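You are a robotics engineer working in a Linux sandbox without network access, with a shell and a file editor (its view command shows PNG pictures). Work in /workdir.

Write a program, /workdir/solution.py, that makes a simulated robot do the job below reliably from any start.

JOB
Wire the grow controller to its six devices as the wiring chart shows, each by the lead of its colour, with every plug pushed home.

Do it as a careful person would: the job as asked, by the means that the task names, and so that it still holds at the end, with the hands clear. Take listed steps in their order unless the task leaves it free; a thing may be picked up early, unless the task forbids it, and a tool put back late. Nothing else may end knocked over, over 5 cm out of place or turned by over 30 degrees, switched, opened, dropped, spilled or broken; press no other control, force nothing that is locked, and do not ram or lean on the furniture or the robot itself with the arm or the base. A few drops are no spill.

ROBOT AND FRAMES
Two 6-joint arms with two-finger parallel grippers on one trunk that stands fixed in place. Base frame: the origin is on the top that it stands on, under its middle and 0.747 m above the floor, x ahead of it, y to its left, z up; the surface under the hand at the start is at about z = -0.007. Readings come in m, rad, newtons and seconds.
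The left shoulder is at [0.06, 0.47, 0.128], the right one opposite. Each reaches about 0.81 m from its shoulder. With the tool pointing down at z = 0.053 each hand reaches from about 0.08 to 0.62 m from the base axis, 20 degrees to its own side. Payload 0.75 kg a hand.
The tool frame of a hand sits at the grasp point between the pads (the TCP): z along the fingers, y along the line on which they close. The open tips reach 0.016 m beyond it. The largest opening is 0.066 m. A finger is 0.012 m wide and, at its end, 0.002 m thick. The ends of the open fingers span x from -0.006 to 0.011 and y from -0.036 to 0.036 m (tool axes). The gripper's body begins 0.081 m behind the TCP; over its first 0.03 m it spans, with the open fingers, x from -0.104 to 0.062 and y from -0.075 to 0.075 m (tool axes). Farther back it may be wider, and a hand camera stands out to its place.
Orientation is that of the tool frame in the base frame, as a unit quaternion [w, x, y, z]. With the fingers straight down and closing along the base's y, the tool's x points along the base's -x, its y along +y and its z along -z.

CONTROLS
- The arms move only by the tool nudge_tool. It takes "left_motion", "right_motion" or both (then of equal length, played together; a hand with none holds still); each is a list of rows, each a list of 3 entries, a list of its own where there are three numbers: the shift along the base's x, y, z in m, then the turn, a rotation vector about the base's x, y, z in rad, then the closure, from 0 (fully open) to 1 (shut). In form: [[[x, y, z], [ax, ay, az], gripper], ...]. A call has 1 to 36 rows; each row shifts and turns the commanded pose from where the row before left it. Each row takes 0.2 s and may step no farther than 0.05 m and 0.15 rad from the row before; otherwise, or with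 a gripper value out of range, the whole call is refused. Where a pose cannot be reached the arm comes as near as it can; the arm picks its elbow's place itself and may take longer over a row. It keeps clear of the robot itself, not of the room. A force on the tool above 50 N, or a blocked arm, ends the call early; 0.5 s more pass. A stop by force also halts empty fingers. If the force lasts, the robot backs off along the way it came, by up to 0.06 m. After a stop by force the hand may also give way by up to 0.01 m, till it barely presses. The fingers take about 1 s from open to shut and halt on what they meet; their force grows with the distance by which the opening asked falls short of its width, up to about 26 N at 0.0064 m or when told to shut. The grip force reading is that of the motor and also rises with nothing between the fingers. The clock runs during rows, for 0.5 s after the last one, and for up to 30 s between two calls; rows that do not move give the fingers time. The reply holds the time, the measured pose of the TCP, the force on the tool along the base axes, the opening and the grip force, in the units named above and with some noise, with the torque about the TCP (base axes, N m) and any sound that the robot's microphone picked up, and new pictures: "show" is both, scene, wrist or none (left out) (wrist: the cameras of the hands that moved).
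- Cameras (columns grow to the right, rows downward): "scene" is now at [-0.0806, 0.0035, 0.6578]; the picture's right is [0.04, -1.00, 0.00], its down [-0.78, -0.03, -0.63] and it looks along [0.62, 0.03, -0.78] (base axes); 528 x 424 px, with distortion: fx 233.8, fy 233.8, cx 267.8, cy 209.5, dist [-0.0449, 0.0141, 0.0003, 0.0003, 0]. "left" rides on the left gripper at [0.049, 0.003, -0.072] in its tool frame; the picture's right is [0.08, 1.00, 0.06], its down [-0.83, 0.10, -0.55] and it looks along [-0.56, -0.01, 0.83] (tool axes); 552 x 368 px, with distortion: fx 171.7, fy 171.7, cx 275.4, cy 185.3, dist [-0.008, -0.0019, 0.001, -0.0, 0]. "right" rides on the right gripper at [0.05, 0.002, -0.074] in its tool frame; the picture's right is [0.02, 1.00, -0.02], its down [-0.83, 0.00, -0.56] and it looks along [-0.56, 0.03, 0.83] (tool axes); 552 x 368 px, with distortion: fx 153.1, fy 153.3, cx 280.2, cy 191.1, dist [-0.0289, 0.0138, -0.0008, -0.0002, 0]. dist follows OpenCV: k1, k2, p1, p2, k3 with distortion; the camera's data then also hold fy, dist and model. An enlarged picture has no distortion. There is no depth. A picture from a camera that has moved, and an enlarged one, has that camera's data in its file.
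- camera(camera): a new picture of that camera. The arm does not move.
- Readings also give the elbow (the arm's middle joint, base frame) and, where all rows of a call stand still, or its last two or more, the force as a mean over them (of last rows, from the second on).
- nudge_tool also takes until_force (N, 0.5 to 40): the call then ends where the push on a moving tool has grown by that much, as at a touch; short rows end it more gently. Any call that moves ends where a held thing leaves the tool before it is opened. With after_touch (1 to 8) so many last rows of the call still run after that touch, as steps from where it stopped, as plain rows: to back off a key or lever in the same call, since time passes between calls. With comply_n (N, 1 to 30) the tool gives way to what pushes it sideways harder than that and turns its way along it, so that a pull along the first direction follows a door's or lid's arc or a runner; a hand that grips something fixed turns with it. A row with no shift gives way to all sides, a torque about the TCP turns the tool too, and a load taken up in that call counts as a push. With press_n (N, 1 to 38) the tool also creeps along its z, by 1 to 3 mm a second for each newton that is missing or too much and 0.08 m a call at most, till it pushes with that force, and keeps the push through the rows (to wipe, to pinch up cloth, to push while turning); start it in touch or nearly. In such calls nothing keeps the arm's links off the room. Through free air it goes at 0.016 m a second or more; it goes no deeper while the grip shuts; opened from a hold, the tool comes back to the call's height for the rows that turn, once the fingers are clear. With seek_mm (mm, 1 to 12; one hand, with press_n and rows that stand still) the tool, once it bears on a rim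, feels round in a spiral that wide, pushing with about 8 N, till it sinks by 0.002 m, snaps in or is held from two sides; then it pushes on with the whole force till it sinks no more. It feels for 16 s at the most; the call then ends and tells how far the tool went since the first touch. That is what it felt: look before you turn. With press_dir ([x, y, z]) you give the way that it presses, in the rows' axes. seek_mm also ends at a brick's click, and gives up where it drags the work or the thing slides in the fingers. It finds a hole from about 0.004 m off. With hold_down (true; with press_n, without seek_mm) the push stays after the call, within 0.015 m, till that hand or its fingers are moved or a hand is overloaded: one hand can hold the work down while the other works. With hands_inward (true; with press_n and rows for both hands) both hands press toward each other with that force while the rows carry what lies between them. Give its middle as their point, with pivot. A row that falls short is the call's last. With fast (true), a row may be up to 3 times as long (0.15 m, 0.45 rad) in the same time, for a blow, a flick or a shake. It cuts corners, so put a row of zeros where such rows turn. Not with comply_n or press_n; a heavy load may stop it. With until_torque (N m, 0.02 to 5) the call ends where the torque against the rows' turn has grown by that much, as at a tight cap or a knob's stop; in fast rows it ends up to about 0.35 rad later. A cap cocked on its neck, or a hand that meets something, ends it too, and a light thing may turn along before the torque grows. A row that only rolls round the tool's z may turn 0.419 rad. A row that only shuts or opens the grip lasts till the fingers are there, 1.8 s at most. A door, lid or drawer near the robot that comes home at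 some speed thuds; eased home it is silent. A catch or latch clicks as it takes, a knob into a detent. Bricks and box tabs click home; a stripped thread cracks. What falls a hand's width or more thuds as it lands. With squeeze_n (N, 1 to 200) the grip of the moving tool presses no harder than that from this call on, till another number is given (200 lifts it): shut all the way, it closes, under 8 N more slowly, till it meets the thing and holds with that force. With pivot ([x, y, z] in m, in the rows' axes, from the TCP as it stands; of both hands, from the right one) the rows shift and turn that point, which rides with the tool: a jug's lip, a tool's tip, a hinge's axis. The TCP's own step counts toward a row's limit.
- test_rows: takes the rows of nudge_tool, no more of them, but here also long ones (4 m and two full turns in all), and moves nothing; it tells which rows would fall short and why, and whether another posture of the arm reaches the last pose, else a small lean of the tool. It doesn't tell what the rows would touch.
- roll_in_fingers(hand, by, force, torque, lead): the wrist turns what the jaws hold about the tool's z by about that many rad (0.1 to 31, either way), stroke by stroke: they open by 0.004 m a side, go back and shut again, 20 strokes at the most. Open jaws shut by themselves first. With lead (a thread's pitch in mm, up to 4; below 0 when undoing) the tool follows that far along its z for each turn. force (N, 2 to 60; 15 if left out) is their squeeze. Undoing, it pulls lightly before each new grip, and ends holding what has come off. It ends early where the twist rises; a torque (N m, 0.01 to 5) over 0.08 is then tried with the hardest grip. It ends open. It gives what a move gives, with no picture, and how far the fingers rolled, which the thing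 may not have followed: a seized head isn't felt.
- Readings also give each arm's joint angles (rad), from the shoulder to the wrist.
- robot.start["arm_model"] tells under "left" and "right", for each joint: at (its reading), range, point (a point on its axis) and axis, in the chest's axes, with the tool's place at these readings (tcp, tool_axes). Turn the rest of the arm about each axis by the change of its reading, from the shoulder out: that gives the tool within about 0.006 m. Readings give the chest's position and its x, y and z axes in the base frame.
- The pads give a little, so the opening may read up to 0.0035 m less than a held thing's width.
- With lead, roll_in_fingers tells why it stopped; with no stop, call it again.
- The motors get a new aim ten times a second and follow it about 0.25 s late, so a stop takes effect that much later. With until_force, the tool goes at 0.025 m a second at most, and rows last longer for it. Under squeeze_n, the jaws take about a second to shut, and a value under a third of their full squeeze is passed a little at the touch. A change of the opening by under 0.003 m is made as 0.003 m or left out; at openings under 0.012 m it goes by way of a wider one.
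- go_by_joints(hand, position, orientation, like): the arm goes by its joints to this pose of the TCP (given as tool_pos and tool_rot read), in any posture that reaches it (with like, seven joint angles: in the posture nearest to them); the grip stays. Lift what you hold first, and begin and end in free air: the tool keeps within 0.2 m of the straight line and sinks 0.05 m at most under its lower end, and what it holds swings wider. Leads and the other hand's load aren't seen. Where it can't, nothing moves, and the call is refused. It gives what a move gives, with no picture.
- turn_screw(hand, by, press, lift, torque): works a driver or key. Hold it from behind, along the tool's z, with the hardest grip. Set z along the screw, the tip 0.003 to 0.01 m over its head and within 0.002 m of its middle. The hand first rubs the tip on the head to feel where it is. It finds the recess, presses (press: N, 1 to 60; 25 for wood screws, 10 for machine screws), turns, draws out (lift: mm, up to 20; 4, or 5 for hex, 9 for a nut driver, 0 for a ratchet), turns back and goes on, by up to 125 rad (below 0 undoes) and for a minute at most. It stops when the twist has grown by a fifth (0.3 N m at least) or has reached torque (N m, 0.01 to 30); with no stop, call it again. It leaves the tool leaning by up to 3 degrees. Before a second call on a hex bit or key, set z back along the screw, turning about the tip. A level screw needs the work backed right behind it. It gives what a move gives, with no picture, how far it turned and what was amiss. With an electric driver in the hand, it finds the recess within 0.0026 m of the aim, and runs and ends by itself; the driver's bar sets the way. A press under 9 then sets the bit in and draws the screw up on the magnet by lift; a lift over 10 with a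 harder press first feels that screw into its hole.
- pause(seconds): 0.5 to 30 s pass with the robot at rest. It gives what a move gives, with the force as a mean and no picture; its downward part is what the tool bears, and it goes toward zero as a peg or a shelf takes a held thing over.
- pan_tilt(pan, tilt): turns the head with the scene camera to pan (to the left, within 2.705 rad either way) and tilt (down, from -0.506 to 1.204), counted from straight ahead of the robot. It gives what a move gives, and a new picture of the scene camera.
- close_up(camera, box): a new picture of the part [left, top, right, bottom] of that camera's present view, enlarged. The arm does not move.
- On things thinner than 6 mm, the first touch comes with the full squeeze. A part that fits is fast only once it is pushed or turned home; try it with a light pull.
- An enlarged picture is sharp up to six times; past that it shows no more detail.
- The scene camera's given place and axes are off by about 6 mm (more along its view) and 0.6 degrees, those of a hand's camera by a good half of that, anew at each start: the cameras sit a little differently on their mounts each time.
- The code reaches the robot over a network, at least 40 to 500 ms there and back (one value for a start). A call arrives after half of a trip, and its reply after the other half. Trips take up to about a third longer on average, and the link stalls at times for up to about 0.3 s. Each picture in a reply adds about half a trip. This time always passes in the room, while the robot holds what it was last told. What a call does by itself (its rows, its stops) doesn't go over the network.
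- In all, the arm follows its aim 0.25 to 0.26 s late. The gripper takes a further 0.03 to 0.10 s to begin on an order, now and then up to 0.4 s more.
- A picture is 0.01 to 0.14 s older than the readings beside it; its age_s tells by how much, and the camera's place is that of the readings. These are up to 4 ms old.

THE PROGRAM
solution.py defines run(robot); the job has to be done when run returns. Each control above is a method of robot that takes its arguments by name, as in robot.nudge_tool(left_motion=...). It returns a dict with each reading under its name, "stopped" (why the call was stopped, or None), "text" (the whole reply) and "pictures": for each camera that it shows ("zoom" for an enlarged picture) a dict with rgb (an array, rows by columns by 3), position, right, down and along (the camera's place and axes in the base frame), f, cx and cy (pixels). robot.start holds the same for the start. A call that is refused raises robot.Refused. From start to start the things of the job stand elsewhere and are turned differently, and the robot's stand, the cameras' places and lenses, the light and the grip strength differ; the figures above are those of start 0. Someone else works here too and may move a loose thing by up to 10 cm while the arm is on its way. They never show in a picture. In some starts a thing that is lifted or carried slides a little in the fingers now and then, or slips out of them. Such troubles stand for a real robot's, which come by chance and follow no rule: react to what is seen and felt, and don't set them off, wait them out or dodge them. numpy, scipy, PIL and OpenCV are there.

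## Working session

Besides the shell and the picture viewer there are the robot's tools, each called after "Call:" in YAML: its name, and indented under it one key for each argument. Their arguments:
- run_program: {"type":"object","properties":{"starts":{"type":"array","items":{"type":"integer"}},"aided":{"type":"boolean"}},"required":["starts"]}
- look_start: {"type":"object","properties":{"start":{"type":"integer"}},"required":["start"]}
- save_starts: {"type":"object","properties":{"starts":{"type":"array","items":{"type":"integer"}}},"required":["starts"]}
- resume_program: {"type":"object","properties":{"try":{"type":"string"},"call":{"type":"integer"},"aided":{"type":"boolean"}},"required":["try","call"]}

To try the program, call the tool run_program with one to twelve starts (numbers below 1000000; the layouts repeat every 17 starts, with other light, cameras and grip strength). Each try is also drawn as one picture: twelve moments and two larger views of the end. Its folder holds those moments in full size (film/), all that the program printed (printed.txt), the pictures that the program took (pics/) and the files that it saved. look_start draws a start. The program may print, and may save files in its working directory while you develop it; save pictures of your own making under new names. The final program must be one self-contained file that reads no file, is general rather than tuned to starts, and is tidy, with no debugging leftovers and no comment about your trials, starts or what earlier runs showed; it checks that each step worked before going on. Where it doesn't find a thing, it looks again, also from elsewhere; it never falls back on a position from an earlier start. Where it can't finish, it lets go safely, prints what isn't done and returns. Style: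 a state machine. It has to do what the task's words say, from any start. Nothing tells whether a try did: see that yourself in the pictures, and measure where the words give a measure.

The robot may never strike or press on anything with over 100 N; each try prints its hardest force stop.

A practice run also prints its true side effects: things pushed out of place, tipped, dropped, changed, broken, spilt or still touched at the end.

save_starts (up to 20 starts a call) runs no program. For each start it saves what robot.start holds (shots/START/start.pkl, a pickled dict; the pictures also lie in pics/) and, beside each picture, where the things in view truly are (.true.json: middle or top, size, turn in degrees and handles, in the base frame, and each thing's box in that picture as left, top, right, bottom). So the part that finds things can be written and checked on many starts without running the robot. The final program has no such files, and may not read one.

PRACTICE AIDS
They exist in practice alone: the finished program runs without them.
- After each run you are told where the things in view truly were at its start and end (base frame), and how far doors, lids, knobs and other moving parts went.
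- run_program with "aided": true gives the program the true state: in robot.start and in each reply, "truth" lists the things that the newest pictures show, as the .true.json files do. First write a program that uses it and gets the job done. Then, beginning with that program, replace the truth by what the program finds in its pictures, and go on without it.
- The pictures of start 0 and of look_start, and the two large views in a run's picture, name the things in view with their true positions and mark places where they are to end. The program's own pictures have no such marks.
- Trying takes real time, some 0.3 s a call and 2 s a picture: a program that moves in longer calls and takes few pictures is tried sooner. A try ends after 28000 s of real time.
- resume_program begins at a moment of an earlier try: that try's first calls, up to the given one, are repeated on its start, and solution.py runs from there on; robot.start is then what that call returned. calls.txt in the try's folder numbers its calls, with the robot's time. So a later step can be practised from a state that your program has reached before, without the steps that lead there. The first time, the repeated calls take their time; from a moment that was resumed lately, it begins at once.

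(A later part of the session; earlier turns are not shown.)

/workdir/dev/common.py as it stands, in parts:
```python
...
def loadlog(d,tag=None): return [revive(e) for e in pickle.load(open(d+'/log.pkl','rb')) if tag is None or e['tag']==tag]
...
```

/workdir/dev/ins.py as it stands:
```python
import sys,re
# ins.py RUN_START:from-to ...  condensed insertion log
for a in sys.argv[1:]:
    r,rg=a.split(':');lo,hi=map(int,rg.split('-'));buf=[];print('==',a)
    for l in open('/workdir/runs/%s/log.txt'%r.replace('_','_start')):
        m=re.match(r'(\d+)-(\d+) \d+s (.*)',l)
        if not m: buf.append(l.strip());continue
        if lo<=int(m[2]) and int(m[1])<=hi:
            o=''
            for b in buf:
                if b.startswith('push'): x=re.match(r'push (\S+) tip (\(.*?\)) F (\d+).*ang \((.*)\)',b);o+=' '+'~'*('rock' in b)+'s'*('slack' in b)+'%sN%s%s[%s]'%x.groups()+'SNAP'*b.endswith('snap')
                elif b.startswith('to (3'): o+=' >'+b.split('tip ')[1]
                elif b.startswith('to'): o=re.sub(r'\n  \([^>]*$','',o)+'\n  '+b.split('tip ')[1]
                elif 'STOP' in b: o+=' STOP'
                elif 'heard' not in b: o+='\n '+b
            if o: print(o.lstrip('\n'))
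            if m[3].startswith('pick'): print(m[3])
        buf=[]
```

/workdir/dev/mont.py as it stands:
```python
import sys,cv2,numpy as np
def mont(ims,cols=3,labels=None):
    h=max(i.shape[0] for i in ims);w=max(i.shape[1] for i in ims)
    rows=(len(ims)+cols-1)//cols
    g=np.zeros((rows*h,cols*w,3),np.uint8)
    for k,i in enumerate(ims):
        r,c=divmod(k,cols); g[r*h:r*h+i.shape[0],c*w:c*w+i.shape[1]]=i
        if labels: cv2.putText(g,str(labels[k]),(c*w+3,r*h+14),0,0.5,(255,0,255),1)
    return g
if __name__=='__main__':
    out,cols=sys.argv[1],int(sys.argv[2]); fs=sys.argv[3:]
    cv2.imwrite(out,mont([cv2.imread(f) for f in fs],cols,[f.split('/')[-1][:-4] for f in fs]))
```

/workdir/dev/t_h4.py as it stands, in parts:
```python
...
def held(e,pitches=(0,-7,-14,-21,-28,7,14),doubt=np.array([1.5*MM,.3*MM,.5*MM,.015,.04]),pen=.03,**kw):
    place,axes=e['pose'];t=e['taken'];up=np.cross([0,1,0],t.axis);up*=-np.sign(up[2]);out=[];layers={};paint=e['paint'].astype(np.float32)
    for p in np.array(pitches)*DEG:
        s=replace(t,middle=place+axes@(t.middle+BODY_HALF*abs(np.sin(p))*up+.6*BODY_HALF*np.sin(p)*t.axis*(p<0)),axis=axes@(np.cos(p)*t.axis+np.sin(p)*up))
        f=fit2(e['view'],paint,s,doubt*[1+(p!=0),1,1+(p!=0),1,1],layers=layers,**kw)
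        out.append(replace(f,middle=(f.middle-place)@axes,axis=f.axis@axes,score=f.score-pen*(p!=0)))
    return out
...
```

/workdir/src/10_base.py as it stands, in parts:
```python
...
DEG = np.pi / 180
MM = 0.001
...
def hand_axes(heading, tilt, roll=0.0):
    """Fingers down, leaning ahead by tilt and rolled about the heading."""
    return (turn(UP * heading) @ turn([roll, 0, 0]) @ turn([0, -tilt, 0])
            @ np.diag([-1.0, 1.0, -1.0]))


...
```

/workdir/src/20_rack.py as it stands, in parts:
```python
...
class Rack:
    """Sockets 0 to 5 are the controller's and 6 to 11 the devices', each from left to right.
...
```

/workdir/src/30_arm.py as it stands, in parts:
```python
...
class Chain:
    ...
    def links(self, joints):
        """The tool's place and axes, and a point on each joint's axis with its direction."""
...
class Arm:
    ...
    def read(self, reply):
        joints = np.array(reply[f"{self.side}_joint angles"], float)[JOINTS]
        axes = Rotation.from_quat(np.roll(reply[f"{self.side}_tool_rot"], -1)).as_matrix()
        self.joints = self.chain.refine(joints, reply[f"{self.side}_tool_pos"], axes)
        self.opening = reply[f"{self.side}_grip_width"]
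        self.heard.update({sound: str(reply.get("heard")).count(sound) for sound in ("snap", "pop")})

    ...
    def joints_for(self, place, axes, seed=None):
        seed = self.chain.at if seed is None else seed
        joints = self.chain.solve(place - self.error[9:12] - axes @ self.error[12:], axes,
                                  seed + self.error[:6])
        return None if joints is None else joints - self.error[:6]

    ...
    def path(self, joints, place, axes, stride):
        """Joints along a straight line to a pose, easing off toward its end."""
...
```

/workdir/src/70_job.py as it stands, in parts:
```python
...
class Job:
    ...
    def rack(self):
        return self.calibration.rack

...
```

```bash
cd /workdir && python dev/sum.py 026_start75 | head -80; python dev/ins.py 026_75:298-421 | head -120
```

```text
== 026_start75 L7 HOME 12 calls 752 real 2129 sim 1326.7 picks 27 clear 6 snaps 12
163 R gre1>11 (112 -106) h-5 c0.1: w-1.3.>~~~ !press_home@187 green plug has not snapped. grip_behind 8N/10.9 shove_home
268 R bla0>5 (20 -293) h-51 c4.0 VIA: !STOP !pick@275 right arm was stopped: sto w-8.8
283 R bla0>5 (20 -292) h-54 c5.2 DRAW: w2.1
298 R whi1>10 (29 44) h36 c0.1: w-1.5 haul.>~~~~~~~~ !press_home@327 white plug has not snapped !grip_behind@328 white plug not in its sock w12.3~ back_off lay(63 -14)
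343 R whi1>10 (83 -7) h62 c0.1: !pick@350 did not get white plug alo w-3.8
358 R whi1>10 (90 -2) h81 c1.4: w-1.3.>.>.>.>...>...>.>.> !enter@421 white plug does not find i back_off lay(114 -80)
482 L red1>1 (79 160) h26 c4.1 DRAW: !STOP w3.6
588 R bla0>5 (21 -294) h-50 c6.1 DRAW: !STOP w3.6
661 R whi1>10 (79 135) h76 c16.4: w-1.3 !STOP !carry@669 right arm was stopped: sto !STOP !lay_down@670 right arm was stopped: sto put_back
680 L whi1>10 (90 144) h67 c4.2 DRAW: w3.2
== 026_75:298-421
pick>haul  w-1.5 touch -7.9 table -8.5 held mid (5.8 -0.0 13.6) tilt 21.1 yaw -0.0 sc 0.92
 held mid (4.6 -0.1 11.6) tilt 46.5 yaw -0.9 sc 0.22 w 12.3 tip (-36.2 -2.3 20.1)
 held mid (8.4 1.1 9.1) tilt 34.8 yaw -0.9 sc 0.20 w 12.3 tip (-19.4 1.4 5.7)
  (-3.5 0.5 0.1) >(2.6 -0.5 -1.1) 3N(4.7 0.3 -0.6)11[0.1 -0.1]
 8N(8.4 0.2 0.7)15[-0.6 0.4] 10N(8.7 0.1 0.3)22[-0.3 0.9] 12N(9.0 0.5 0.2)27[-0.2 0.9] 14N(9.9 0.5 0.0)26[-0.3 0.5] ~14N(11.8 1.3 0.4)25[-0.4 2.2] ~14N(12.2 0.3 0.3)27[-0.2 -1.4] ~14N(13.1 0.9 -0.6)27[1.5 0.8] ~14N(13.7 0.8 0.4)31[-2.1 -0.1] 17N(13.6 1.0 -0.1)35[-0.5 0.7] ~17N(13.2 1.7 -0.2)37[-0.2 3.6] ~17N(13.4 0.3 0.1)30[-0.6 -3.0] ~17N(13.7 1.1 -0.5)32[3.2 0.6] ~17N(13.6 1.2 1.2)43[-3.9 -0.2] 0N(13.0 0.6 0.6)4[-3.6 -0.2]
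 in socket: out 6.5 sc 0.30
 in socket: out 7.7 sc 0.32
 -4N(9.9 3.2 0.3)11[0.5 -0.4] -8N(4.5 2.4 -1.9)7[1.1 -1.0] ~-8N(-0.6 3.9 -2.0)12[1.0 0.9] 0N(0.1 3.1 -1.2)6[0.9 0.4]
pick>let_go TROUBLE the fingers did not get the white plug alone w-3.8
pick>carry  w-1.3 touch -9.1 table -8.6 held mid (3.0 -0.0 10.1) tilt 20.4 yaw -0.0 sc 0.73
 held mid (5.1 0.1 6.5) tilt 6.2 yaw -0.2 sc 0.46 w 12.2 tip (-37.9 2.4 47.6)
 held mid (5.5 0.0 5.7) tilt 5.2 yaw -0.8 sc 0.67 w 12.2 tip (-15.3 -1.6 -1.5)
  (-4.5 0.2 0.2) >(-0.3 -0.3 -1.6) 3N(-0.0 -0.3 -1.5)9[0.4 -0.4] 6N(0.3 -0.1 -1.8)18[0.1 -0.5] 8N(0.5 -0.1 -1.9)25[-0.0 -0.5] 0N(0.2 -0.1 -2.0)4[0.2 -0.5]
  (-4.2 -0.2 -0.1) >(-0.2 0.1 -0.7) 3N(0.0 0.1 -0.8)12[0.5 -0.5] 6N(0.1 0.2 -0.9)17[0.5 -0.5] 8N(0.2 0.1 -1.0)20[0.1 -0.5] 0N(0.1 0.1 -1.2)6[0.2 -0.4]
  (-3.2 -0.3 1.2) >(0.3 -0.1 0.2) 3N(0.3 -0.3 0.2)13[0.2 -0.4] 6N(0.3 -0.2 0.2)20[0.2 -0.4] 8N(0.4 -0.2 0.1)22[0.2 -0.4] 0N(0.2 -0.0 0.0)4[0.3 -0.4]
  (-4.9 0.5 -0.9) >(-0.3 -0.8 -1.9) 3N(-0.3 -0.8 -1.9)17[0.6 -0.4] 6N(-0.1 -0.6 -1.9)22[0.5 -0.5] 8N(-0.0 -0.6 -1.9)24[0.4 -0.4] 0N(-0.1 -0.8 -1.9)8[0.5 -0.5]
  (-4.3 1.7 0.0) >(0.0 0.9 -0.7) 3N(0.1 0.9 -0.8)14[0.6 -0.6] 6N(0.4 0.9 -0.9)23[0.2 -0.6] 8N(0.4 0.9 -0.9)21[0.1 -0.6] 0N(0.5 0.8 -0.7)10[0.1 -0.6]
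  (-4.0 -1.8 0.1) >(-0.4 -0.6 -0.1) 3N(0.0 -0.3 0.1)11[0.2 -0.4] 6N(0.1 -0.1 0.1)21[0.1 -0.4] 8N(0.5 -0.2 0.2)24[-0.1 -0.5] 0N(0.3 0.0 0.2)2[-0.1 -0.5]
  (-3.7 0.5 3.2) >(0.1 0.5 1.7) 3N(0.3 0.4 1.5)11[0.1 -0.2] 6N(0.5 0.4 1.4)16[-0.0 -0.6] 8N(0.9 0.3 1.2)18[-0.2 -0.6] 0N(0.8 0.1 1.5)5[-0.4 -0.8]
  (-3.7 -0.6 -2.8) >(-0.7 1.2 -4.0) 3N(-0.6 2.6 -3.6)12[0.2 0.1] 6N(-0.6 2.9 -3.6)21[0.2 0.3] 8N(-0.6 3.1 -3.5)20[-0.1 0.4] 0N(-1.5 4.3 -3.6)7[0.0 0.7]
```

```bash
cd /workdir && grep -n "" runs/026_start75/log.txt | sed -n '/298-\|-298 /,/-421 /p' | grep -v "push\|    to" | head -50; cat dev/snaps.py; python - <<'E'
import sys;sys.path.insert(0,'/workdir/dev')
from common import *
for e in loadlog('/workdir/runs/026_start75','snap'):
    if 295<e['call']<440: print(e['call'],e['name'])
E
```

```text
133:294-298 502s choose>approach R whi1>10 (29 44) h36 c0.1 | off -1 open 23 tilt 20 roll 0 sc 0.94 order whi,red,blu,bla
134:299-300 510s approach>pick moved (-0.6 -0.4 0.0) sc 0.92
135:301-305 520s pick>haul  w-1.5 touch -7.9 table -8.5 held mid (5.8 -0.0 13.6) tilt 21.1 yaw -0.0 sc 0.92
136:306-306 525s haul>carry  HAUL(191.4 -235.4 238.1)
137:    held mid (4.6 -0.1 11.6) tilt 46.5 yaw -0.9 sc 0.22 w 12.3 tip (-36.2 -2.3 20.1)
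138:    held mid (8.4 1.1 9.1) tilt 34.8 yaw -0.9 sc 0.20 w 12.3 tip (-19.4 1.4 5.7)
139:307-310 533s carry>enter 
143:311-313 542s enter>press_home 
158:314-327 566s press_home>grip_behind TROUBLE the white plug has not snapped in
159:    in socket: out 6.5 sc 0.30
160:    in socket: out 7.7 sc 0.32
161:328-328 566s grip_behind>back_off TROUBLE the white plug is not in its socket w12.3
166:329-333 574s back_off>lay_down 
167:334-335 582s lay_down>let_go (63.5 -14.4)
168:336-338 589s let_go>choose 
169:339-343 589s choose>approach R whi1>10 (83 -7) h62 c0.1 | off -1 open 24 tilt 20 roll 0 sc 0.83 order whi,red,blu,bla
170:344-345 597s approach>pick moved (-3.8 5.2 0.0) sc 0.61
171:346-350 611s pick>let_go TROUBLE the fingers did not get the white plug alone w-3.8
172:351-353 618s let_go>choose 
173:354-358 618s choose>approach R whi1>10 (90 -2) h81 c1.4 | off -1 open 24 tilt 20 roll 0 sc 0.90 order whi,red,blu,bla
174:359-360 626s approach>pick moved (-0.0 3.8 0.0) sc 0.73
175:361-365 636s pick>carry  w-1.3 touch -9.1 table -8.6 held mid (3.0 -0.0 10.1) tilt 20.4 yaw -0.0 sc 0.73
176:    held mid (5.1 0.1 6.5) tilt 6.2 yaw -0.2 sc 0.46 w 12.2 tip (-37.9 2.4 47.6)
177:    held mid (5.5 0.0 5.7) tilt 5.2 yaw -0.8 sc 0.67 w 12.2 tip (-15.3 -1.6 -1.5)
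178:366-369 644s carry>enter 
231:370-421 747s enter>back_off TROUBLE the white plug does not find its socket
from common import *
# snaps.py RUN_S:call,call,.. ... [scale]   (wrist views, with fitted outline)
sc=next((float(a) for a in sys.argv[1:] if ':' not in a),.6);ims=[];lab=[]
for a in [a for a in sys.argv[1:] if ':' in a]:
    r,calls=a.split(':');L=loadlog('/workdir/runs/'+r.replace('_','_start'),'snap')
    for e in [min(L,key=lambda e:abs(e['call']-int(c))) for c in calls.split(',')]:
        v=e['view'];im=u8(v.rgb);p=e.get('plug')
        if e.get('fit'): place,axes=e['arm'].pose;h=e['fit'];p=replace(h,middle=place+axes@h.middle,axis=axes@h.axis)
        for q,col in((p,(255,0,255)),(e.get('found'),(0,255,0))):
            for x in v.project(q.outline(v.place,0))[0] if q else(): cv2.circle(im,tuple(int(k*16) for k in x),22,col,-1,cv2.LINE_AA,4)
        ims.append(cv2.resize(im,None,fx=sc,fy=sc,interpolation=cv2.INTER_AREA)[::-1,::-1]);lab.append('%s %d %s'%(r[4:],e['call'],e['name']))
show(ims,int(1700/(552*sc)),lab)
300 approach white
308 carry white
310 carry white
328 grip_behind white
345 approach white
360 approach white
367 carry white
369 carry white
436 approach red
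```

```bash
cd /workdir && python dev/snaps.py 026_75:300,308,310,328,345,360,367,369 0.75
```

```text
(no output)
```

View /workdir/dev/m.png

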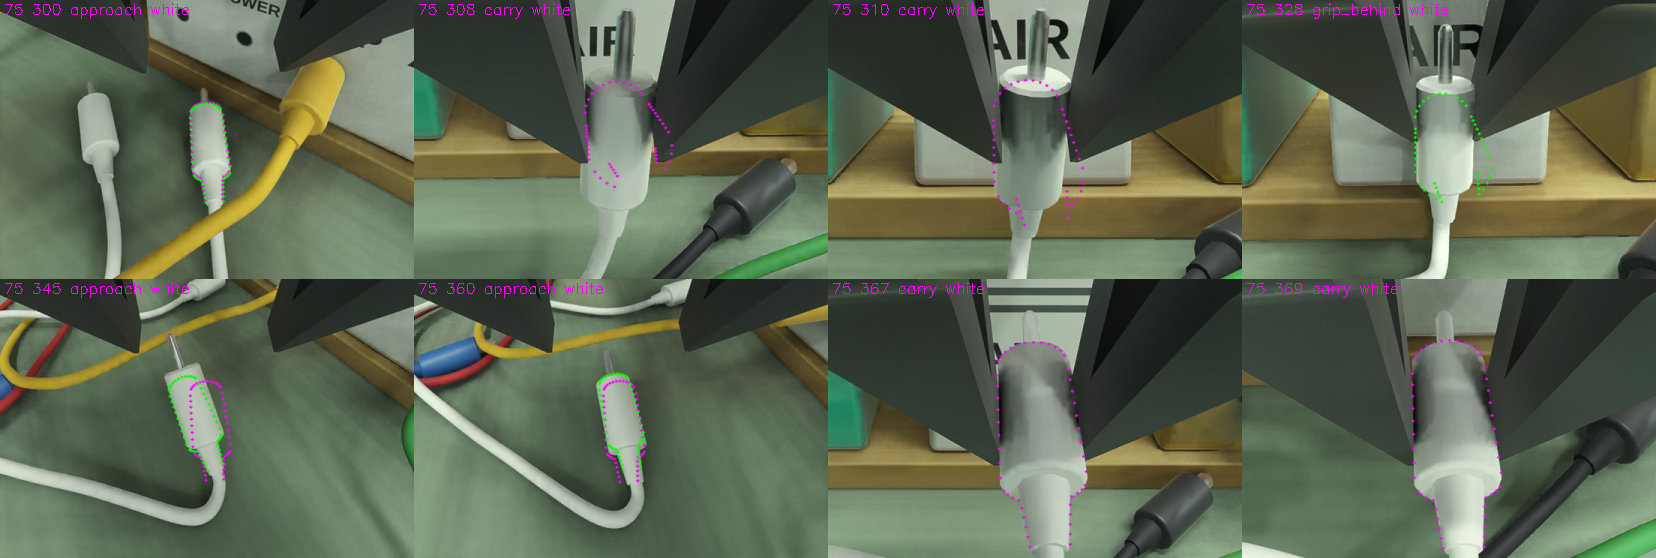

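```bash
cd /workdir && cat > dev/t_sc.py <<'E'
import re,glob,sys
rows=[]
for r in sys.argv[1:]:
  for f in sorted(glob.glob(f'/workdir/runs/{r}_start*/log.txt')):
    L=open(f).read().split('\n');held=[];col=''
    for i,l in enumerate(L):
        if 'choose>approach' in l: col=l.split()[4];held=[];aims=0
        m=re.match(r'\s+held mid \((.*?)\) tilt (\S+) yaw (\S+) sc (\S+)',l)
        if m: held.append((float(m[4]),float(m[2]),m[1]))
        if l.startswith('    push 3 '): aims+=1
        if ' enter>' in l or ('carry>' in l and 'TROUBLE' in l and held): rows.append((min(h[0] for h in held),f.split('/')[-2][:3]+'_'+f.split('start')[1][:-8],l.split()[0],col,held,aims,l.split()[2]))
rows.sort()
print(len(rows))
for r in rows[:25]: print(r)
print('--- multi-aim')
for r in rows:
    if r[5]>1 or 'press_home' not in r[6]: print(r)
E
python dev/t_sc.py 025 026
python - <<'E'
import sys;sys.path.insert(0,'/workdir/dev')
from common import *
for e in loadlog('/workdir/runs/026_start75','overview'):
    a=e['arms'][1];rack=Rack(e['rack'].shape)
    q=a.joints_for(rack.sockets[10]-0.03*rack.inward,hand_axes(rack.heading,20*DEG))
    print(e['call'],a.chain.links(q)[0]/MM)
E
```

```text
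296
(0.2, '026_75', '311-313', 'whi1>10', [(0.22, 46.5, '4.6 -0.1 11.6'), (0.2, 34.8, '8.4 1.1 9.1')], 1, 'enter>press_home')
(0.35, '026_74', '341-345', 'gre1>11', [(0.38, 21.4, '3.5 -0.6 10.2'), (0.35, 39.0, '3.4 -0.3 5.8')], 1, 'enter>press_home')
(0.46, '026_75', '370-421', 'whi1>10', [(0.46, 6.2, '5.1 0.1 6.5'), (0.67, 5.2, '5.5 0.0 5.7')], 8, 'enter>back_off')
(0.49, '025_56', '261-265', 'whi0>3', [(0.58, 26.5, '6.3 -0.0 7.5'), (0.49, 29.3, '6.5 -0.1 8.1')], 1, 'enter>press_home')
(0.49, '025_59', '183-187', 'whi0>3', [(0.55, 24.1, '4.1 0.2 8.3'), (0.49, 24.0, '3.6 -0.1 9.2')], 1, 'enter>press_home')
(0.49, '026_74', '416-428', 'whi1>10', [(0.49, 18.3, '3.1 0.2 10.7'), (0.56, 15.5, '3.5 0.1 8.8')], 2, 'enter>press_home')
(0.5, '025_58', '587-590', 'whi0>3', [(0.53, 31.0, '10.8 -0.0 5.1'), (0.5, 31.1, '10.8 -0.1 5.0')], 1, 'enter>press_home')
(0.5, '025_59', '488-492', 'yel0>8', [(0.64, 37.5, '3.0 0.0 6.1'), (0.5, 37.3, '2.6 0.1 6.5')], 1, 'enter>press_home')
(0.5, '025_63', '261-265', 'whi0>3', [(0.52, 24.1, '4.3 -0.0 9.7'), (0.5, 24.2, '4.5 -0.1 9.5')], 1, 'enter>press_home')
(0.5, '025_64', '211-216', 'whi0>3', [(0.58, 25.0, '3.5 0.1 9.1'), (0.5, 28.2, '4.3 0.1 9.0')], 1, 'enter>press_home')
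(0.5, '026_70', '499-503', 'whi0>3', [(0.5, 20.6, '2.3 -0.3 10.9'), (0.54, 21.2, '2.5 -0.3 10.8')], 1, 'enter>press_home')
(0.51, '025_58', '558-561', 'whi1>10', [(0.51, 23.9, '9.4 0.0 7.2'), (0.55, 23.2, '9.0 -0.2 7.8')], 1, 'enter>press_home')
(0.51, '025_60', '216-219', 'whi0>3', [(0.51, 28.3, '4.6 0.0 8.6'), (0.54, 28.1, '4.9 -0.1 7.9')], 1, 'enter>press_home')
(0.53, '025_47', '148-151', 'whi1>10', [(0.53, 16.4, '3.3 -0.2 8.9'), (0.58, 19.6, '2.9 -0.3 11.0')], 1, 'enter>press_home')
(0.53, '025_61', '324-328', 'whi0>3', [(0.53, 20.0, '3.6 -0.1 10.4'), (0.54, 20.5, '3.6 -0.3 10.6')], 1, 'enter>press_home')
(0.53, '025_66', '292-297', 'whi0>3', [(0.55, 29.6, '7.6 -0.1 6.8'), (0.53, 29.3, '7.3 -0.3 7.3')], 1, 'enter>press_home')
(0.53, '026_65', '339-350', 'whi1>10', [(0.55, 19.7, '3.2 -0.1 10.3'), (0.53, 20.1, '3.3 -0.3 10.2')], 2, 'enter>press_home')
(0.53, '026_67', '294-297', 'whi0>3', [(0.53, 18.6, '2.0 -0.1 10.0'), (0.55, 18.9, '2.1 -0.3 10.0')], 1, 'enter>press_home')
(0.53, '026_73', '224-227', 'whi0>3', [(0.53, 32.8, '5.6 -0.2 7.0'), (0.62, 33.1, '5.6 -0.2 6.9')], 1, 'enter>press_home')
(0.53, '026_74', '452-456', 'whi0>3', [(0.53, 20.1, '2.9 -0.0 9.9'), (0.55, 20.2, '3.1 -0.0 9.5')], 1, 'enter>press_home')
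(0.53, '026_75', '707-710', 'whi1>10', [(0.53, 22.2, '3.5 -0.2 8.9'), (0.61, 25.3, '4.2 -0.1 8.9')], 1, 'enter>press_home')
(0.54, '025_47', '176-179', 'whi0>3', [(0.57, 24.4, '4.7 0.0 9.0'), (0.54, 24.4, '4.8 0.0 8.9')], 1, 'enter>press_home')
(0.54, '026_65', '376-379', 'whi0>3', [(0.54, 17.5, '2.3 -0.1 10.4'), (0.64, 17.5, '2.4 -0.1 10.2')], 1, 'enter>press_home')
(0.54, '026_70', '454-457', 'whi1>10', [(0.58, 20.3, '3.8 -0.0 10.6'), (0.54, 21.0, '4.0 -0.1 10.6')], 1, 'enter>press_home')
(0.54, '026_79', '466-471', 'whi0>3', [(0.54, 20.0, '3.6 -0.2 10.9'), (0.55, 21.5, '3.9 -0.2 10.9')], 1, 'enter>press_home')
--- multi-aim
(0.46, '026_75', '370-421', 'whi1>10', [(0.46, 6.2, '5.1 0.1 6.5'), (0.67, 5.2, '5.5 0.0 5.7')], 8, 'enter>back_off')
(0.49, '026_74', '416-428', 'whi1>10', [(0.49, 18.3, '3.1 0.2 10.7'), (0.56, 15.5, '3.5 0.1 8.8')], 2, 'enter>press_home')
(0.53, '026_65', '339-350', 'whi1>10', [(0.55, 19.7, '3.2 -0.1 10.3'), (0.53, 20.1, '3.3 -0.3 10.2')], 2, 'enter>press_home')
(0.57, '026_71', '470-481', 'whi1>10', [(0.66, 22.3, '3.2 -0.1 10.2'), (0.57, 23.8, '3.5 0.0 10.4')], 2, 'enter>press_home')
(0.58, '025_50', '562-572', 'whi1>10', [(0.58, 19.4, '-2.8 -0.2 12.5'), (0.61, 19.7, '-2.8 -0.1 12.5')], 2, 'enter>press_home')
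(0.58, '026_74', '381-391', 'gre1>11', [(0.67, 35.5, '4.7 0.0 6.8'), (0.58, 34.1, '4.1 -0.0 7.7')], 2, 'enter>press_home')
(0.59, '025_47', '277-283', 'blu0>7', [(0.62, 10.8, '5.0 -0.0 8.5'), (0.59, 6.4, '4.8 -0.1 9.3')], 1, 'enter>back_off')
(0.59, '025_55', '337-349', 'whi1>10', [(0.65, 13.5, '4.0 -0.0 10.2'), (0.59, 12.6, '4.0 -0.1 9.8')], 2, 'enter>press_home')
(0.59, '026_71', '178-183', 'whi1>10', [(0.59, 14.5, '2.4 -0.1 10.8'), (0.69, 14.9, '2.7 -0.1 10.4')], 1, 'enter>back_off')
(0.62, '026_76', '380-399', 'bla1>9', [(0.62, 20.2, '3.7 0.1 10.1'), (0.69, 20.5, '3.7 -0.1 10.5')], 3, 'enter>press_home')
(0.64, '025_58', '319-333', 'blu0>7', [(0.64, 29.5, '1.2 0.1 12.5'), (0.73, 30.0, '1.5 0.0 11.9')], 2, 'enter>press_home')
(0.64, '025_61', '98-101', 'bla0>5', [(0.64, 20.4, '2.7 -0.3 10.2'), (0.75, 20.1, '1.7 -0.1 12.2')], 0, 'carry>lay_down')
(0.65, '025_50', '356-375', 'bla1>9', [(0.67, 20.3, '1.9 -0.1 10.5'), (0.65, 20.6, '1.9 -0.3 10.5')], 3, 'enter>press_home')
(0.65, '026_76', '308-354', 'bla0>5', [(0.65, 19.6, '1.1 0.0 10.8'), (0.67, 19.6, '0.9 -0.2 10.9')], 6, 'enter>press_home')
(0.66, '025_61', '248-261', 'bla1>9', [(0.66, 19.7, '3.0 -0.0 10.6'), (0.66, 20.3, '2.9 -0.3 10.9')], 2, 'enter>press_home')
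(0.66, '026_65', '239-242', 'bla0>5', [(0.66, 20.8, '3.9 -0.1 10.1'), (0.78, 20.2, '2.9 -0.2 12.1')], 0, 'carry>lay_down')
(0.7, '025_59', '614-628', 'bla0>5', [(0.76, 19.3, '2.0 -0.2 10.7'), (0.7, 20.3, '2.5 -0.4 10.0')], 2, 'enter>press_home')
(0.7, '025_66', '323-370', 'yel1>2', [(0.7, 22.1, '4.4 0.0 9.5'), (0.74, 21.8, '4.2 0.1 9.8')], 7, 'enter>press_home')
(0.7, '025_69', '83-123', 'yel1>2', [(0.7, 21.7, '3.4 0.0 10.1'), (0.72, 21.9, '3.5 0.0 10.0')], 6, 'enter>press_home')
(0.7, '026_81', '272-285', 'yel0>8', [(0.7, 30.1, '2.4 0.0 8.6'), (0.73, 30.1, '2.3 0.1 8.6')], 2, 'enter>press_home')
(0.71, '025_69', '449-470', 'bla1>9', [(0.71, 20.7, '3.4 -0.0 10.3'), (0.74, 21.4, '3.5 -0.1 10.7')], 3, 'enter>press_home')
(0.72, '025_58', '518-532', 'bla1>9', [(0.72, 19.8, '2.1 -0.1 10.9'), (0.72, 19.9, '2.1 -0.1 10.9')], 2, 'enter>press_home')
(0.72, '025_60', '395-409', 'bla0>5', [(0.72, 21.5, '0.8 0.1 11.4'), (0.77, 21.8, '1.1 -0.0 11.0')], 2, 'enter>press_home')
(0.73, '026_81', '311-324', 'blu0>7', [(0.74, 15.6, '2.1 0.0 10.1'), (0.73, 15.4, '2.1 0.0 10.3')], 2, 'enter>press_home')
(0.74, '026_85', '356-372', 'yel1>2', [(0.74, 21.8, '2.9 0.1 10.5'), (0.75, 21.7, '2.8 0.0 10.6')], 2, 'enter>press_home')
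(0.75, '025_55', '97-109', 'red0>6', [(0.75, 20.1, '3.2 -0.0 10.8'), (0.79, 20.1, '3.6 -0.1 10.2')], 2, 'enter>press_home')
(0.75, '026_80', '554-565', 'yel0>8', [(0.76, 20.8, '3.5 0.1 10.2'), (0.75, 20.8, '3.5 0.1 10.1')], 2, 'enter>press_home')
(0.76, '026_80', '519-529', 'yel1>2', [(0.76, 21.2, '4.1 -0.2 10.9'), (0.78, 21.3, '4.2 -0.2 10.8')], 2, 'enter>press_home')
(0.76, '026_85', '459-478', 'red0>6', [(0.76, 20.3, '2.6 0.0 10.6'), (0.81, 20.3, '2.8 0.0 10.5')], 3, 'enter>press_home')
(0.78, '025_50', '510-531', 'yel0>8', [(0.78, 21.7, '7.4 -0.1 8.4'), (0.79, 21.7, '7.3 -0.1 8.5')], 3, 'enter>press_home')
(0.78, '025_69', '236-249', 'red0>6', [(0.79, 20.1, '3.3 0.0 10.3'), (0.78, 19.5, '3.1 0.0 10.4')], 2, 'enter>press_home')
(0.79, '025_50', '431-470', 'yel1>2', [(0.79, 21.0, '2.3 -0.0 10.1'), (0.8, 20.9, '2.2 -0.0 10.2')], 5, 'enter>press_home')
(0.79, '025_56', '431-443', 'red1>1', [(0.8, 21.5, '4.9 0.1 10.1'), (0.79, 22.0, '5.1 0.2 9.7')], 2, 'enter>press_home')
(0.8, '025_50', '213-227', 'blu1>0', [(0.8, 20.0, '3.8 0.1 11.2'), (0.8, 20.3, '4.1 0.0 10.7')], 2, 'enter>press_home')
(0.8, '025_60', '116-128', 'red1>1', [(0.8, 29.6, '3.2 0.0 11.3'), (0.81, 29.7, '3.3 0.0 11.2')], 2, 'enter>press_home')
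(0.8, '026_70', '357-358', 'red0>6', [(0.8, 23.0, '12.1 -0.1 6.4')], 0, 'carry>lay_down')
(0.81, '025_47', '115-125', 'red1>1', [(0.81, 20.7, '4.0 0.1 9.9'), (0.85, 20.7, '4.0 0.1 9.9')], 2, 'enter>press_home')
(0.81, '026_76', '563-583', 'yel0>8', [(0.82, 20.9, '5.1 -0.0 9.7'), (0.81, 20.9, '5.1 -0.1 9.7')], 3, 'enter>press_home')
(0.81, '026_80', '345-374', 'red1>1', [(0.81, 21.3, '3.4 0.1 9.9'), (0.81, 21.2, '3.4 0.1 9.8')], 4, 'enter>press_home')
(0.82, '025_64', '83-106', 'red0>6', [(0.82, 19.5, '1.9 0.1 10.1'), (0.85, 19.4, '1.9 0.1 10.0')], 3, 'enter>press_home')
(0.82, '026_71', '93-104', 'red1>1', [(0.82, 21.0, '3.7 0.0 10.8'), (0.82, 21.0, '3.8 0.1 10.6')], 2, 'enter>press_home')
(0.82, '026_76', '500-522', 'yel1>2', [(0.82, 20.8, '2.5 -0.0 10.4'), (0.84, 20.7, '2.5 0.0 10.3')], 3, 'enter>press_home')
(0.82, '026_80', '308-320', 'red0>6', [(0.82, 19.9, '2.7 0.1 10.3'), (0.82, 19.7, '2.7 0.1 10.2')], 2, 'enter>press_home')
(0.83, '025_50', '129-147', 'red0>6', [(0.83, 20.4, '3.0 -0.0 10.3'), (0.86, 20.2, '3.0 -0.0 10.3')], 3, 'enter>press_home')
(0.83, '025_60', '66-85', 'red0>6', [(0.83, 20.0, '2.4 0.1 11.0'), (0.85, 19.7, '2.6 0.1 10.7')], 3, 'enter>press_home')
(0.83, '025_64', '130-150', 'red1>1', [(0.83, 20.7, '3.6 0.1 10.2'), (0.85, 20.7, '3.6 0.1 10.1')], 3, 'enter>press_home')
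(0.83, '026_74', '306-318', 'gre0>4', [(0.85, 20.8, '4.7 -0.1 10.0'), (0.83, 20.9, '4.7 -0.1 9.9')], 2, 'enter>press_home')
(0.83, '026_81', '114-136', 'red1>1', [(0.83, 20.9, '3.5 0.1 10.2'), (0.85, 20.9, '3.6 0.1 10.1')], 3, 'enter>press_home')
(0.84, '025_50', '172-187', 'blu0>7', [(0.86, 20.4, '4.0 0.1 11.0'), (0.84, 20.4, '4.2 0.0 10.7')], 2, 'enter>press_home')
(0.84, '025_58', '85-99', 'yel1>2', [(0.84, 21.0, '3.0 0.1 10.5'), (0.84, 21.0, '3.1 0.0 10.4')], 2, 'enter>press_home')
(0.84, '026_79', '83-102', 'red0>6', [(0.84, 20.0, '2.1 0.1 10.9'), (0.86, 19.8, '2.3 0.1 10.6')], 3, 'enter>press_home')
54 [ 287.39 -309.78   26.19]
71 [ 287.39 -309.78   26.19]
100 [ 287.36 -309.77   26.2 ]
129 [ 287.38 -309.78   26.19]
146 [ 287.38 -309.78   26.19]
163 [ 287.38 -309.78   26.19]
203 [ 287.38 -309.78   26.19]
220 [ 287.38 -309.78   26.19]
251 [ 287.38 -309.78   26.19]
268 [ 287.38 -309.78   26.19]
283 [ 287.38 -309.78   26.19]
298 [ 287.38 -309.78   26.19]
343 [ 287.38 -309.78   26.19]
358 [ 287.38 -309.78   26.19]
434 [ 287.38 -309.78   26.19]
465 [ 287.39 -309.78   26.19]
482 [ 287.39 -309.78   26.19]
498 [ 287.39 -309.78   26.19]
528 [ 287.39 -309.78   26.19]
558 [ 287.39 -309.78   26.19]
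588 [ 287.38 -309.78   26.2 ]
604 [ 287.38 -309.78   26.2 ]
631 [ 287.38 -309.78   26.2 ]
661 [ 287.38 -309.78   26.2 ]
680 [ 287.38 -309.78   26.2 ]
695 [ 287.38 -309.78   26.2 ]
724 [ 287.38 -309.78   26.2 ]
752 [ 287.38 -309.78   26.2 ]
```

```bash
cd /workdir && python dev/sum.py 026_start74 026_start80 026_start65 026_start76 026_start71; python dev/snaps.py 026_74:338,340,349 026_80:344,382 026_65:110,128 026_76:499,530 0.6
```

```text
== 026_start74 L6 HOME 12 calls 521 real 2093 sim 946.4 picks 17 clear 4 snaps 12
294 R gre0>4 (41 -191) h-32 c0.1: w-0.9..>...> 8N/12.6
329 R gre1>11 (31 -109) h17 c0.1: w-0.9...> !press_home@348 green plug has not snapped !grip_behind@349 green plug not in its sock w12.9~~~~~~ back_off lay(54 -190)
369 R gre1>11 (36 -196) h23 c0.1: w-1.2.>...> 10N/15.0
403 R whi1>10 (73 30) h-17 c0.1: w-1.2 haul...>..> 10N/12.9
== 026_start80 L12 HOME 12 calls 625 real 1551 sim 1124.8 picks 21 clear 0 snaps 12
112 R bla0>5 (161 -281) h-128 c2.5 VIA: !pick@120 did not get black plug alo w-8.6
128 R bla0>5 (161 -281) h-128 c3.1 DRAW: w2.6
177 R bla1>9 (117 -304) h-118 c2.5 VIA: !pick@184 did not get black plug alo w-9.0
192 R bla1>9 (117 -304) h-118 c4.2 VIA: !pick@199 did not get black plug alo w-8.3
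207 R bla1>9 (117 -304) h-118 c4.6 DRAW: w3.3
222 R bla1>9 (132 -287) h-130 c3.9 VIA: !pick@229 did not get black plug alo w-8.6
295 L red0>6 (113 81) h75 c0.1: w-1.1 haul.>..>~ 12N/8.1
333 L red1>1 (151 192) h-45 c0.1: w-1.4..>...>...>.>~~~~ !press_home@381 red plug has not snapped i !grip_behind@382 red plug not in its socket w12.5 back_off lay(102 142)
507 R yel1>2 (190 141) h-27 c0.1: w-1.1.>.> 12N/8.9
542 L yel0>8 (175 159) h113 c0.2: w-1.4.>..> 12N/7.5
578 R bla1>9 (145 -302) h-135 c4.2 DRAW: w12.5
== 026_start65 L14 HOME 12 calls 545 real 1419 sim 972.9 picks 17 clear 2 snaps 12
103 L blu1>0 (102 44) h-65 c1.1: w-1.2..>~~~~~~~~~ !press_home@135 blue plug has not snapped . grip_behind~~ 17N/33.0! shove_home
231 R bla0>5 (122 -194) h14 c0.1: w-1.7 !carry@242 black plug has slid in fin lay(121 -134)
326 R whi1>10 (64 -12) h-26 c0.1: w-1.5 haul...>.> 14N/13.2
452 L red0>6 (175 -6) h-100 c1.3: w-1.2..>~ !press_home@474 red plug has not snapped i. grip_behind~~~ !STOP~ !shove_home@491 red plug has not snapped i
== 026_start76 L8 HOME 12 calls 596 real 1664 sim 1183.7 picks 17 clear 2 snaps 12
252 L gre1>11 (134 -146) h-67 c3.1 DRAW: w5.2
296 R bla0>5 (122 -210) h12 c0.1: w-1.1...>...>...>...>..>...>~ 14N/9.0
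368 R bla1>9 (114 -259) h-65 c0.1: w-1.1..>.>...> 12N/7.9
473 L yel1>2 (83 209) h-2 c3.8 DRAW: w3.7
488 L yel1>2 (148 213) h-14 c0.2: w-1.1...>.>...>~~~~ !press_home@529 yellow plug has not snappe. grip_behind !STOP~~ 15N/32.3! shove_home
551 L yel0>8 (102 274) h63 c0.1: w-1.1..>...>...> 12N/8.3
== 026_start71 L3 HOME 12 calls 524 real 1360 sim 958.9 picks 19 clear 1 snaps 12
81 L red1>1 (56 126) h-40 c0.1: w-1.0.>...> 8N/7.9
132 L whi1>10 (145 47) h-90 c2.1 VIA: w-1.0 lay(148 -70) !thud@144
150 L whi1>10 (134 -35) h-48 c3.1 DRAW: w4.8
165 R whi1>10 (154 -12) h-52 c0.1: w-1.4 haul.> !enter@183 white plug does not find i back_off lay(150 -67) !thud@191
196 L yel1>2 (36 220) h-65 c4.2 DRAW: w3.8
305 R gre1>11 (38 -173) h-24 c0.1: w-1.0.>~~~ 14N/14.0!
366 L yel0>8 (89 175) h68 c4.4 DRAW: w3.5
458 R whi1>10 (141 10) h80 c0.6: w-1.0...>.> 14N/12.1!
```

View /workdir/dev/m.png

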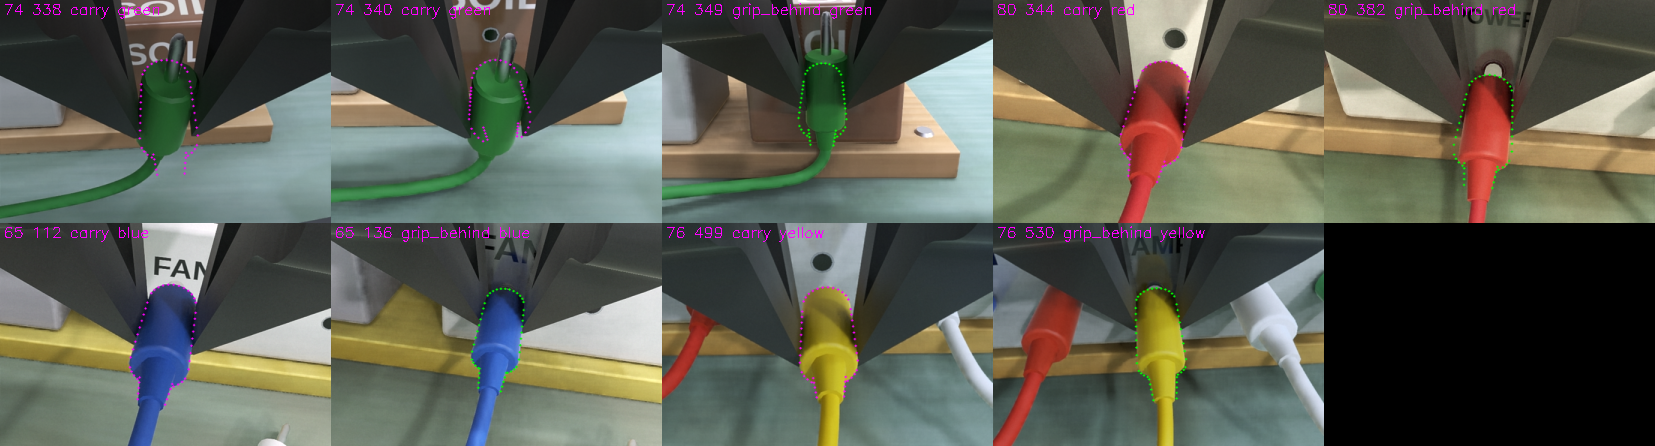

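```bash
cd /workdir && python dev/ins.py 026_65:103-155; python dev/ins.py 026_76:488-548; python dev/ins.py 026_65:452-520; python dev/ins.py 026_80:333-390
```

```text
== 026_65:103-155
pick>carry  w-1.2 touch -1.1 table -0.7 held mid (8.4 -0.0 8.2) tilt 20.5 yaw -0.0 sc 0.90
 held mid (7.5 0.1 9.1) tilt 22.5 yaw -0.2 sc 0.78 w 12.0 tip (-33.2 0.4 31.3)
 held mid (7.7 0.1 8.9) tilt 22.5 yaw 0.2 sc 0.77 w 12.0 tip (-15.5 1.3 -0.6)
  (-3.4 -0.0 0.5) >(0.0 0.1 -0.2) 3N(1.5 -0.2 0.5)8[-0.2 -0.3] 6N(3.1 0.3 -0.0)16[-0.4 -0.4] 8N(3.5 0.4 0.0)21[-0.5 -0.5] ~8N(4.5 0.1 0.1)24[-0.6 1.3]
 8N(6.8 0.1 -0.4)13[-0.8 -0.5] 10N(9.8 0.3 -0.4)17[-0.8 -0.5] 12N(10.0 0.4 -0.4)24[-0.8 -0.7] 14N(10.0 0.5 -0.4)33[-0.9 -0.6] ~14N(10.0 0.6 -0.4)30[-0.8 0.4] ~14N(9.8 0.2 -0.3)26[-1.0 -2.2] ~14N(9.8 0.4 -0.3)36[0.7 -1.3] ~14N(10.0 0.2 0.0)29[-2.7 -0.2] 17N(9.9 0.1 -0.2)38[-1.8 -1.5] ~17N(9.7 0.8 -0.5)42[-1.3 1.7] ~17N(9.4 -0.1 -0.4)31[-1.3 -4.3] ~17N(9.9 0.2 -0.9)38[2.4 -1.7] ~17N(9.9 0.5 0.2)34[-4.5 -0.4] 0N(9.5 -0.3 0.2)5[-4.5 -0.2]
 in socket: out 4.7 sc 0.69
 in socket: out 5.1 sc 0.67
  (0.7 -0.9 -0.5)
 4N(3.3 -0.6 -0.9)18[-0.3 -0.1] 8N(3.4 -0.9 -0.8)16[-0.3 -0.6] 11N(4.4 -0.7 -0.1)22[-0.7 -0.6] 14N(5.0 -0.5 0.4)26[-0.9 -0.7] 17N(5.0 -0.5 0.4)34[-0.9 -0.8] ~17N(5.0 0.7 -0.0)39[-0.9 1.7] ~17N(4.7 -5.2 2.0)28[-1.7 -4.8] ~17N(33.0 1.0 13.3)16[-0.8 -0.4]SNAP 12N(32.9 1.0 13.5)25[-1.1 -0.6] 0N(32.8 0.6 13.4)6[-1.1 -0.6]
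== 026_76:488-548
pick>carry  w-1.1 touch -6.9 table -6.5 held mid (2.7 -0.0 10.1) tilt 19.9 yaw -0.0 sc 0.91
 held mid (2.5 -0.0 10.4) tilt 20.8 yaw 0.3 sc 0.82 w 12.9 tip (-33.5 0.5 25.8)
 held mid (2.5 0.0 10.3) tilt 20.7 yaw 0.2 sc 0.84 w 12.9 tip (-15.8 -0.7 -1.6)
  (-3.4 0.1 0.2) >(0.2 -1.0 -0.8) 3N(0.2 -1.1 -0.8)9[0.5 0.5] 6N(0.2 -1.4 -1.0)13[0.5 0.4] 8N(0.3 -1.7 -0.9)19[0.3 0.4] 0N(0.5 -1.4 0.1)20[0.3 0.6]
  (-3.9 0.1 0.3) >(0.3 -1.1 -1.0) 3N(0.4 -1.2 -0.9)20[0.2 0.1] 6N(0.4 -1.3 -0.9)16[0.2 0.1] 8N(0.4 -1.4 -0.9)21[0.1 -0.1] 0N(0.4 -1.0 -1.0)1[0.1 0.1]
  (-4.1 0.0 1.7) >(1.2 -1.0 0.2) 3N(1.4 -1.0 0.1)23[0.0 -0.1] 6N(2.7 -0.5 -1.1)20[-0.2 -0.3] 8N(2.9 -0.7 -1.0)29[-0.3 -0.3] ~8N(3.8 -0.6 -0.7)34[-0.4 1.6] ~8N(5.1 -1.3 -1.8)20[-0.4 -1.8]
 8N(5.4 -0.8 -1.8)35[-0.4 -0.3] 10N(5.4 -1.0 -1.9)39[-0.3 -0.3] 12N(5.9 -1.1 -2.1)39[-0.4 -0.5] 14N(7.7 -1.4 -2.2)45[-0.6 -0.6] ~14N(10.3 -0.5 -2.2)43[-1.0 1.0] ~14N(16.0 -1.9 -1.8)16[-1.5 -2.4] 0N(15.9 -1.5 -1.8)19[-1.5 -2.4]
 in socket: out 6.7 sc 0.61
 in socket: out 7.7 sc 0.60
  (-1.1 1.1 -0.2)
 4N(3.8 3.5 1.5)6[-0.7 -0.0] 8N(4.0 2.1 1.2)34[-0.4 -1.1] 11N(4.3 1.6 0.7)33[-0.4 -0.8] 14N(4.4 1.1 0.4)44[-0.4 -1.1] 17N(4.5 0.9 0.5)44[-0.6 -1.1] STOP ~17N(3.9 1.1 0.4)3[-0.7 -0.3] ~15N(3.9 -6.9 1.0)28[-1.0 -4.6] ~15N(32.3 7.7 18.5)21[-1.3 0.1]SNAP 12N(34.0 7.4 19.0)50[-1.4 -0.3] 0N(33.9 7.4 18.9)13[-1.4 -0.3]
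== 026_65:452-520
pick>carry  w-1.2 touch -1.4 table -1.1 held mid (-1.7 -0.0 11.9) tilt 20.1 yaw -0.0 sc 0.77
 held mid (-2.0 0.0 12.2) tilt 20.0 yaw -0.5 sc 0.82 w 12.0 tip (-32.5 -0.4 38.5)
 held mid (-2.0 0.0 12.2) tilt 19.5 yaw -0.4 sc 0.85 w 12.0 tip (-16.2 0.6 -2.5)
  (-3.3 -0.6 -0.0) >(-0.2 -0.1 -1.8) 3N(1.9 -0.7 -0.4)10[-0.3 0.1] 6N(2.5 -0.3 -0.4)19[-0.2 -0.6] 8N(3.2 -0.4 -0.6)25[-0.1 -0.6] ~8N(5.0 -0.2 -0.8)24[-0.3 1.4]
 8N(7.2 -0.7 -0.3)16[-0.5 0.2] 10N(8.9 -0.5 -0.2)27[-0.6 -1.0] 12N(11.8 -0.3 0.4)27[-0.6 -1.0] 0N(11.8 -0.6 0.3)5[-0.5 -1.0]
 in socket: out 4.4 sc 0.77
 in socket: out 4.3 sc 0.78
  (3.3 0.5 0.9)
 4N(3.5 0.3 0.2)19[0.2 0.2] 8N(4.4 -1.2 -0.1)25[-0.1 -0.4] 11N(5.2 -1.3 -0.9)31[-0.2 -0.5] 14N(5.8 -1.5 -1.3)34[-0.3 -0.5] 17N(5.8 -1.4 -1.7)43[-0.3 -0.2] ~17N(6.1 0.0 -1.6)46[-0.7 2.1] ~17N(5.5 -3.3 -1.8)46[-0.8 -3.9] ~17N(6.0 -1.6 -3.2)38[2.5 -1.1] STOP ~17N(6.2 -1.9 -0.6)4[-3.3 -0.2] 15N(6.3 -1.9 -2.5)38[-0.3 -1.2] 15N(6.5 -1.7 -3.0)47[-0.2 -1.0] 15N(6.7 -1.6 -3.0)48[-0.2 -0.9] 0N(6.3 -2.0 -3.0)10[-0.2 -0.4]
 8N(8.1 -0.4 -0.1)23[-0.0 -0.4] 10N(8.4 -0.2 -0.1)27[-0.2 -0.7] 12N(9.9 -0.4 -0.2)27[-0.2 -1.0] 14N(12.6 -0.2 -0.3)30[-0.3 -1.1]SNAP 12N(12.6 -0.2 -0.4)33[-0.2 -1.2] 0N(12.4 -0.6 -0.4)3[0.1 -1.1]
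pick>carry  w-1.2 touch -1.0 table -1.1 held mid (2.7 -0.0 10.5) tilt 20.2 yaw -0.0 sc 0.91
== 026_80:333-390
pick>carry  w-1.4 touch -1.2 table -0.8 held mid (3.7 -0.0 9.5) tilt 20.6 yaw -0.0 sc 0.90
 held mid (3.4 0.1 9.9) tilt 21.3 yaw -0.5 sc 0.81 w 12.2 tip (-34.4 0.0 28.2)
 held mid (3.4 0.1 9.8) tilt 21.2 yaw -0.5 sc 0.81 w 12.2 tip (-15.4 0.3 -0.6)
  (-3.6 -0.1 -0.7) >(-0.7 -1.1 -0.6) 3N(-0.6 -1.4 -0.7)13[0.3 0.1] 6N(-0.4 -1.5 -0.5)18[-0.1 0.4] 8N(0.3 -1.6 -0.4)17[-0.3 0.2] 0N(0.2 -1.4 -0.4)2[-0.3 0.4]
  (-4.0 0.4 -0.4) >(-0.3 -1.7 0.1) 3N(-0.3 -1.8 0.1)33[-0.1 -0.1] 6N(0.1 -1.2 0.2)36[-0.2 -0.1] 8N(0.2 -1.2 0.2)17[-0.2 -0.1] 0N(0.4 -1.0 0.0)10[-0.3 0.0]
  (-3.3 0.2 1.0) >(-0.3 -1.3 0.0) 3N(-0.3 -1.5 -0.1)10[0.3 0.4] 6N(0.4 -1.5 -1.1)39[-0.1 0.2] 8N(1.3 -1.1 -2.2)36[-0.4 -0.0] 0N(2.9 0.1 -2.2)16[-0.5 0.2]
  (-4.6 -0.3 -1.8) >(0.9 -1.1 -2.2) 3N(1.0 -1.1 -2.1)37[0.1 -0.1] 6N(1.9 -0.8 -3.1)28[-0.2 -0.2] 8N(2.7 -0.2 -2.9)18[-0.3 -0.0] ~8N(3.5 -0.1 -3.0)41[-0.5 1.8] ~8N(4.9 -0.4 -6.3)19[-0.8 -1.8]
 8N(5.2 -0.0 -6.3)42[-0.6 -0.6] 10N(5.1 -0.1 -6.3)30[-0.5 -0.6] 12N(5.1 -0.1 -6.3)26[-0.6 -0.6] 14N(6.3 -0.1 -6.0)34[-0.9 -0.6] ~14N(8.3 0.6 -6.2)50[-1.1 0.9] ~14N(11.9 -0.6 -7.4)26[-1.7 -2.4] 0N(11.9 -0.2 -7.6)4[-1.7 -2.2]
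 in socket: out 11.2 sc 0.41
 in socket: out 11.3 sc 0.43
 -4N(3.4 -7.0 -6.5)24[0.7 -0.8] -8N(-16.7 -18.8 -6.6)9[2.1 -0.9] 0N(-16.3 -18.8 -6.3)3[2.0 -0.9]
```

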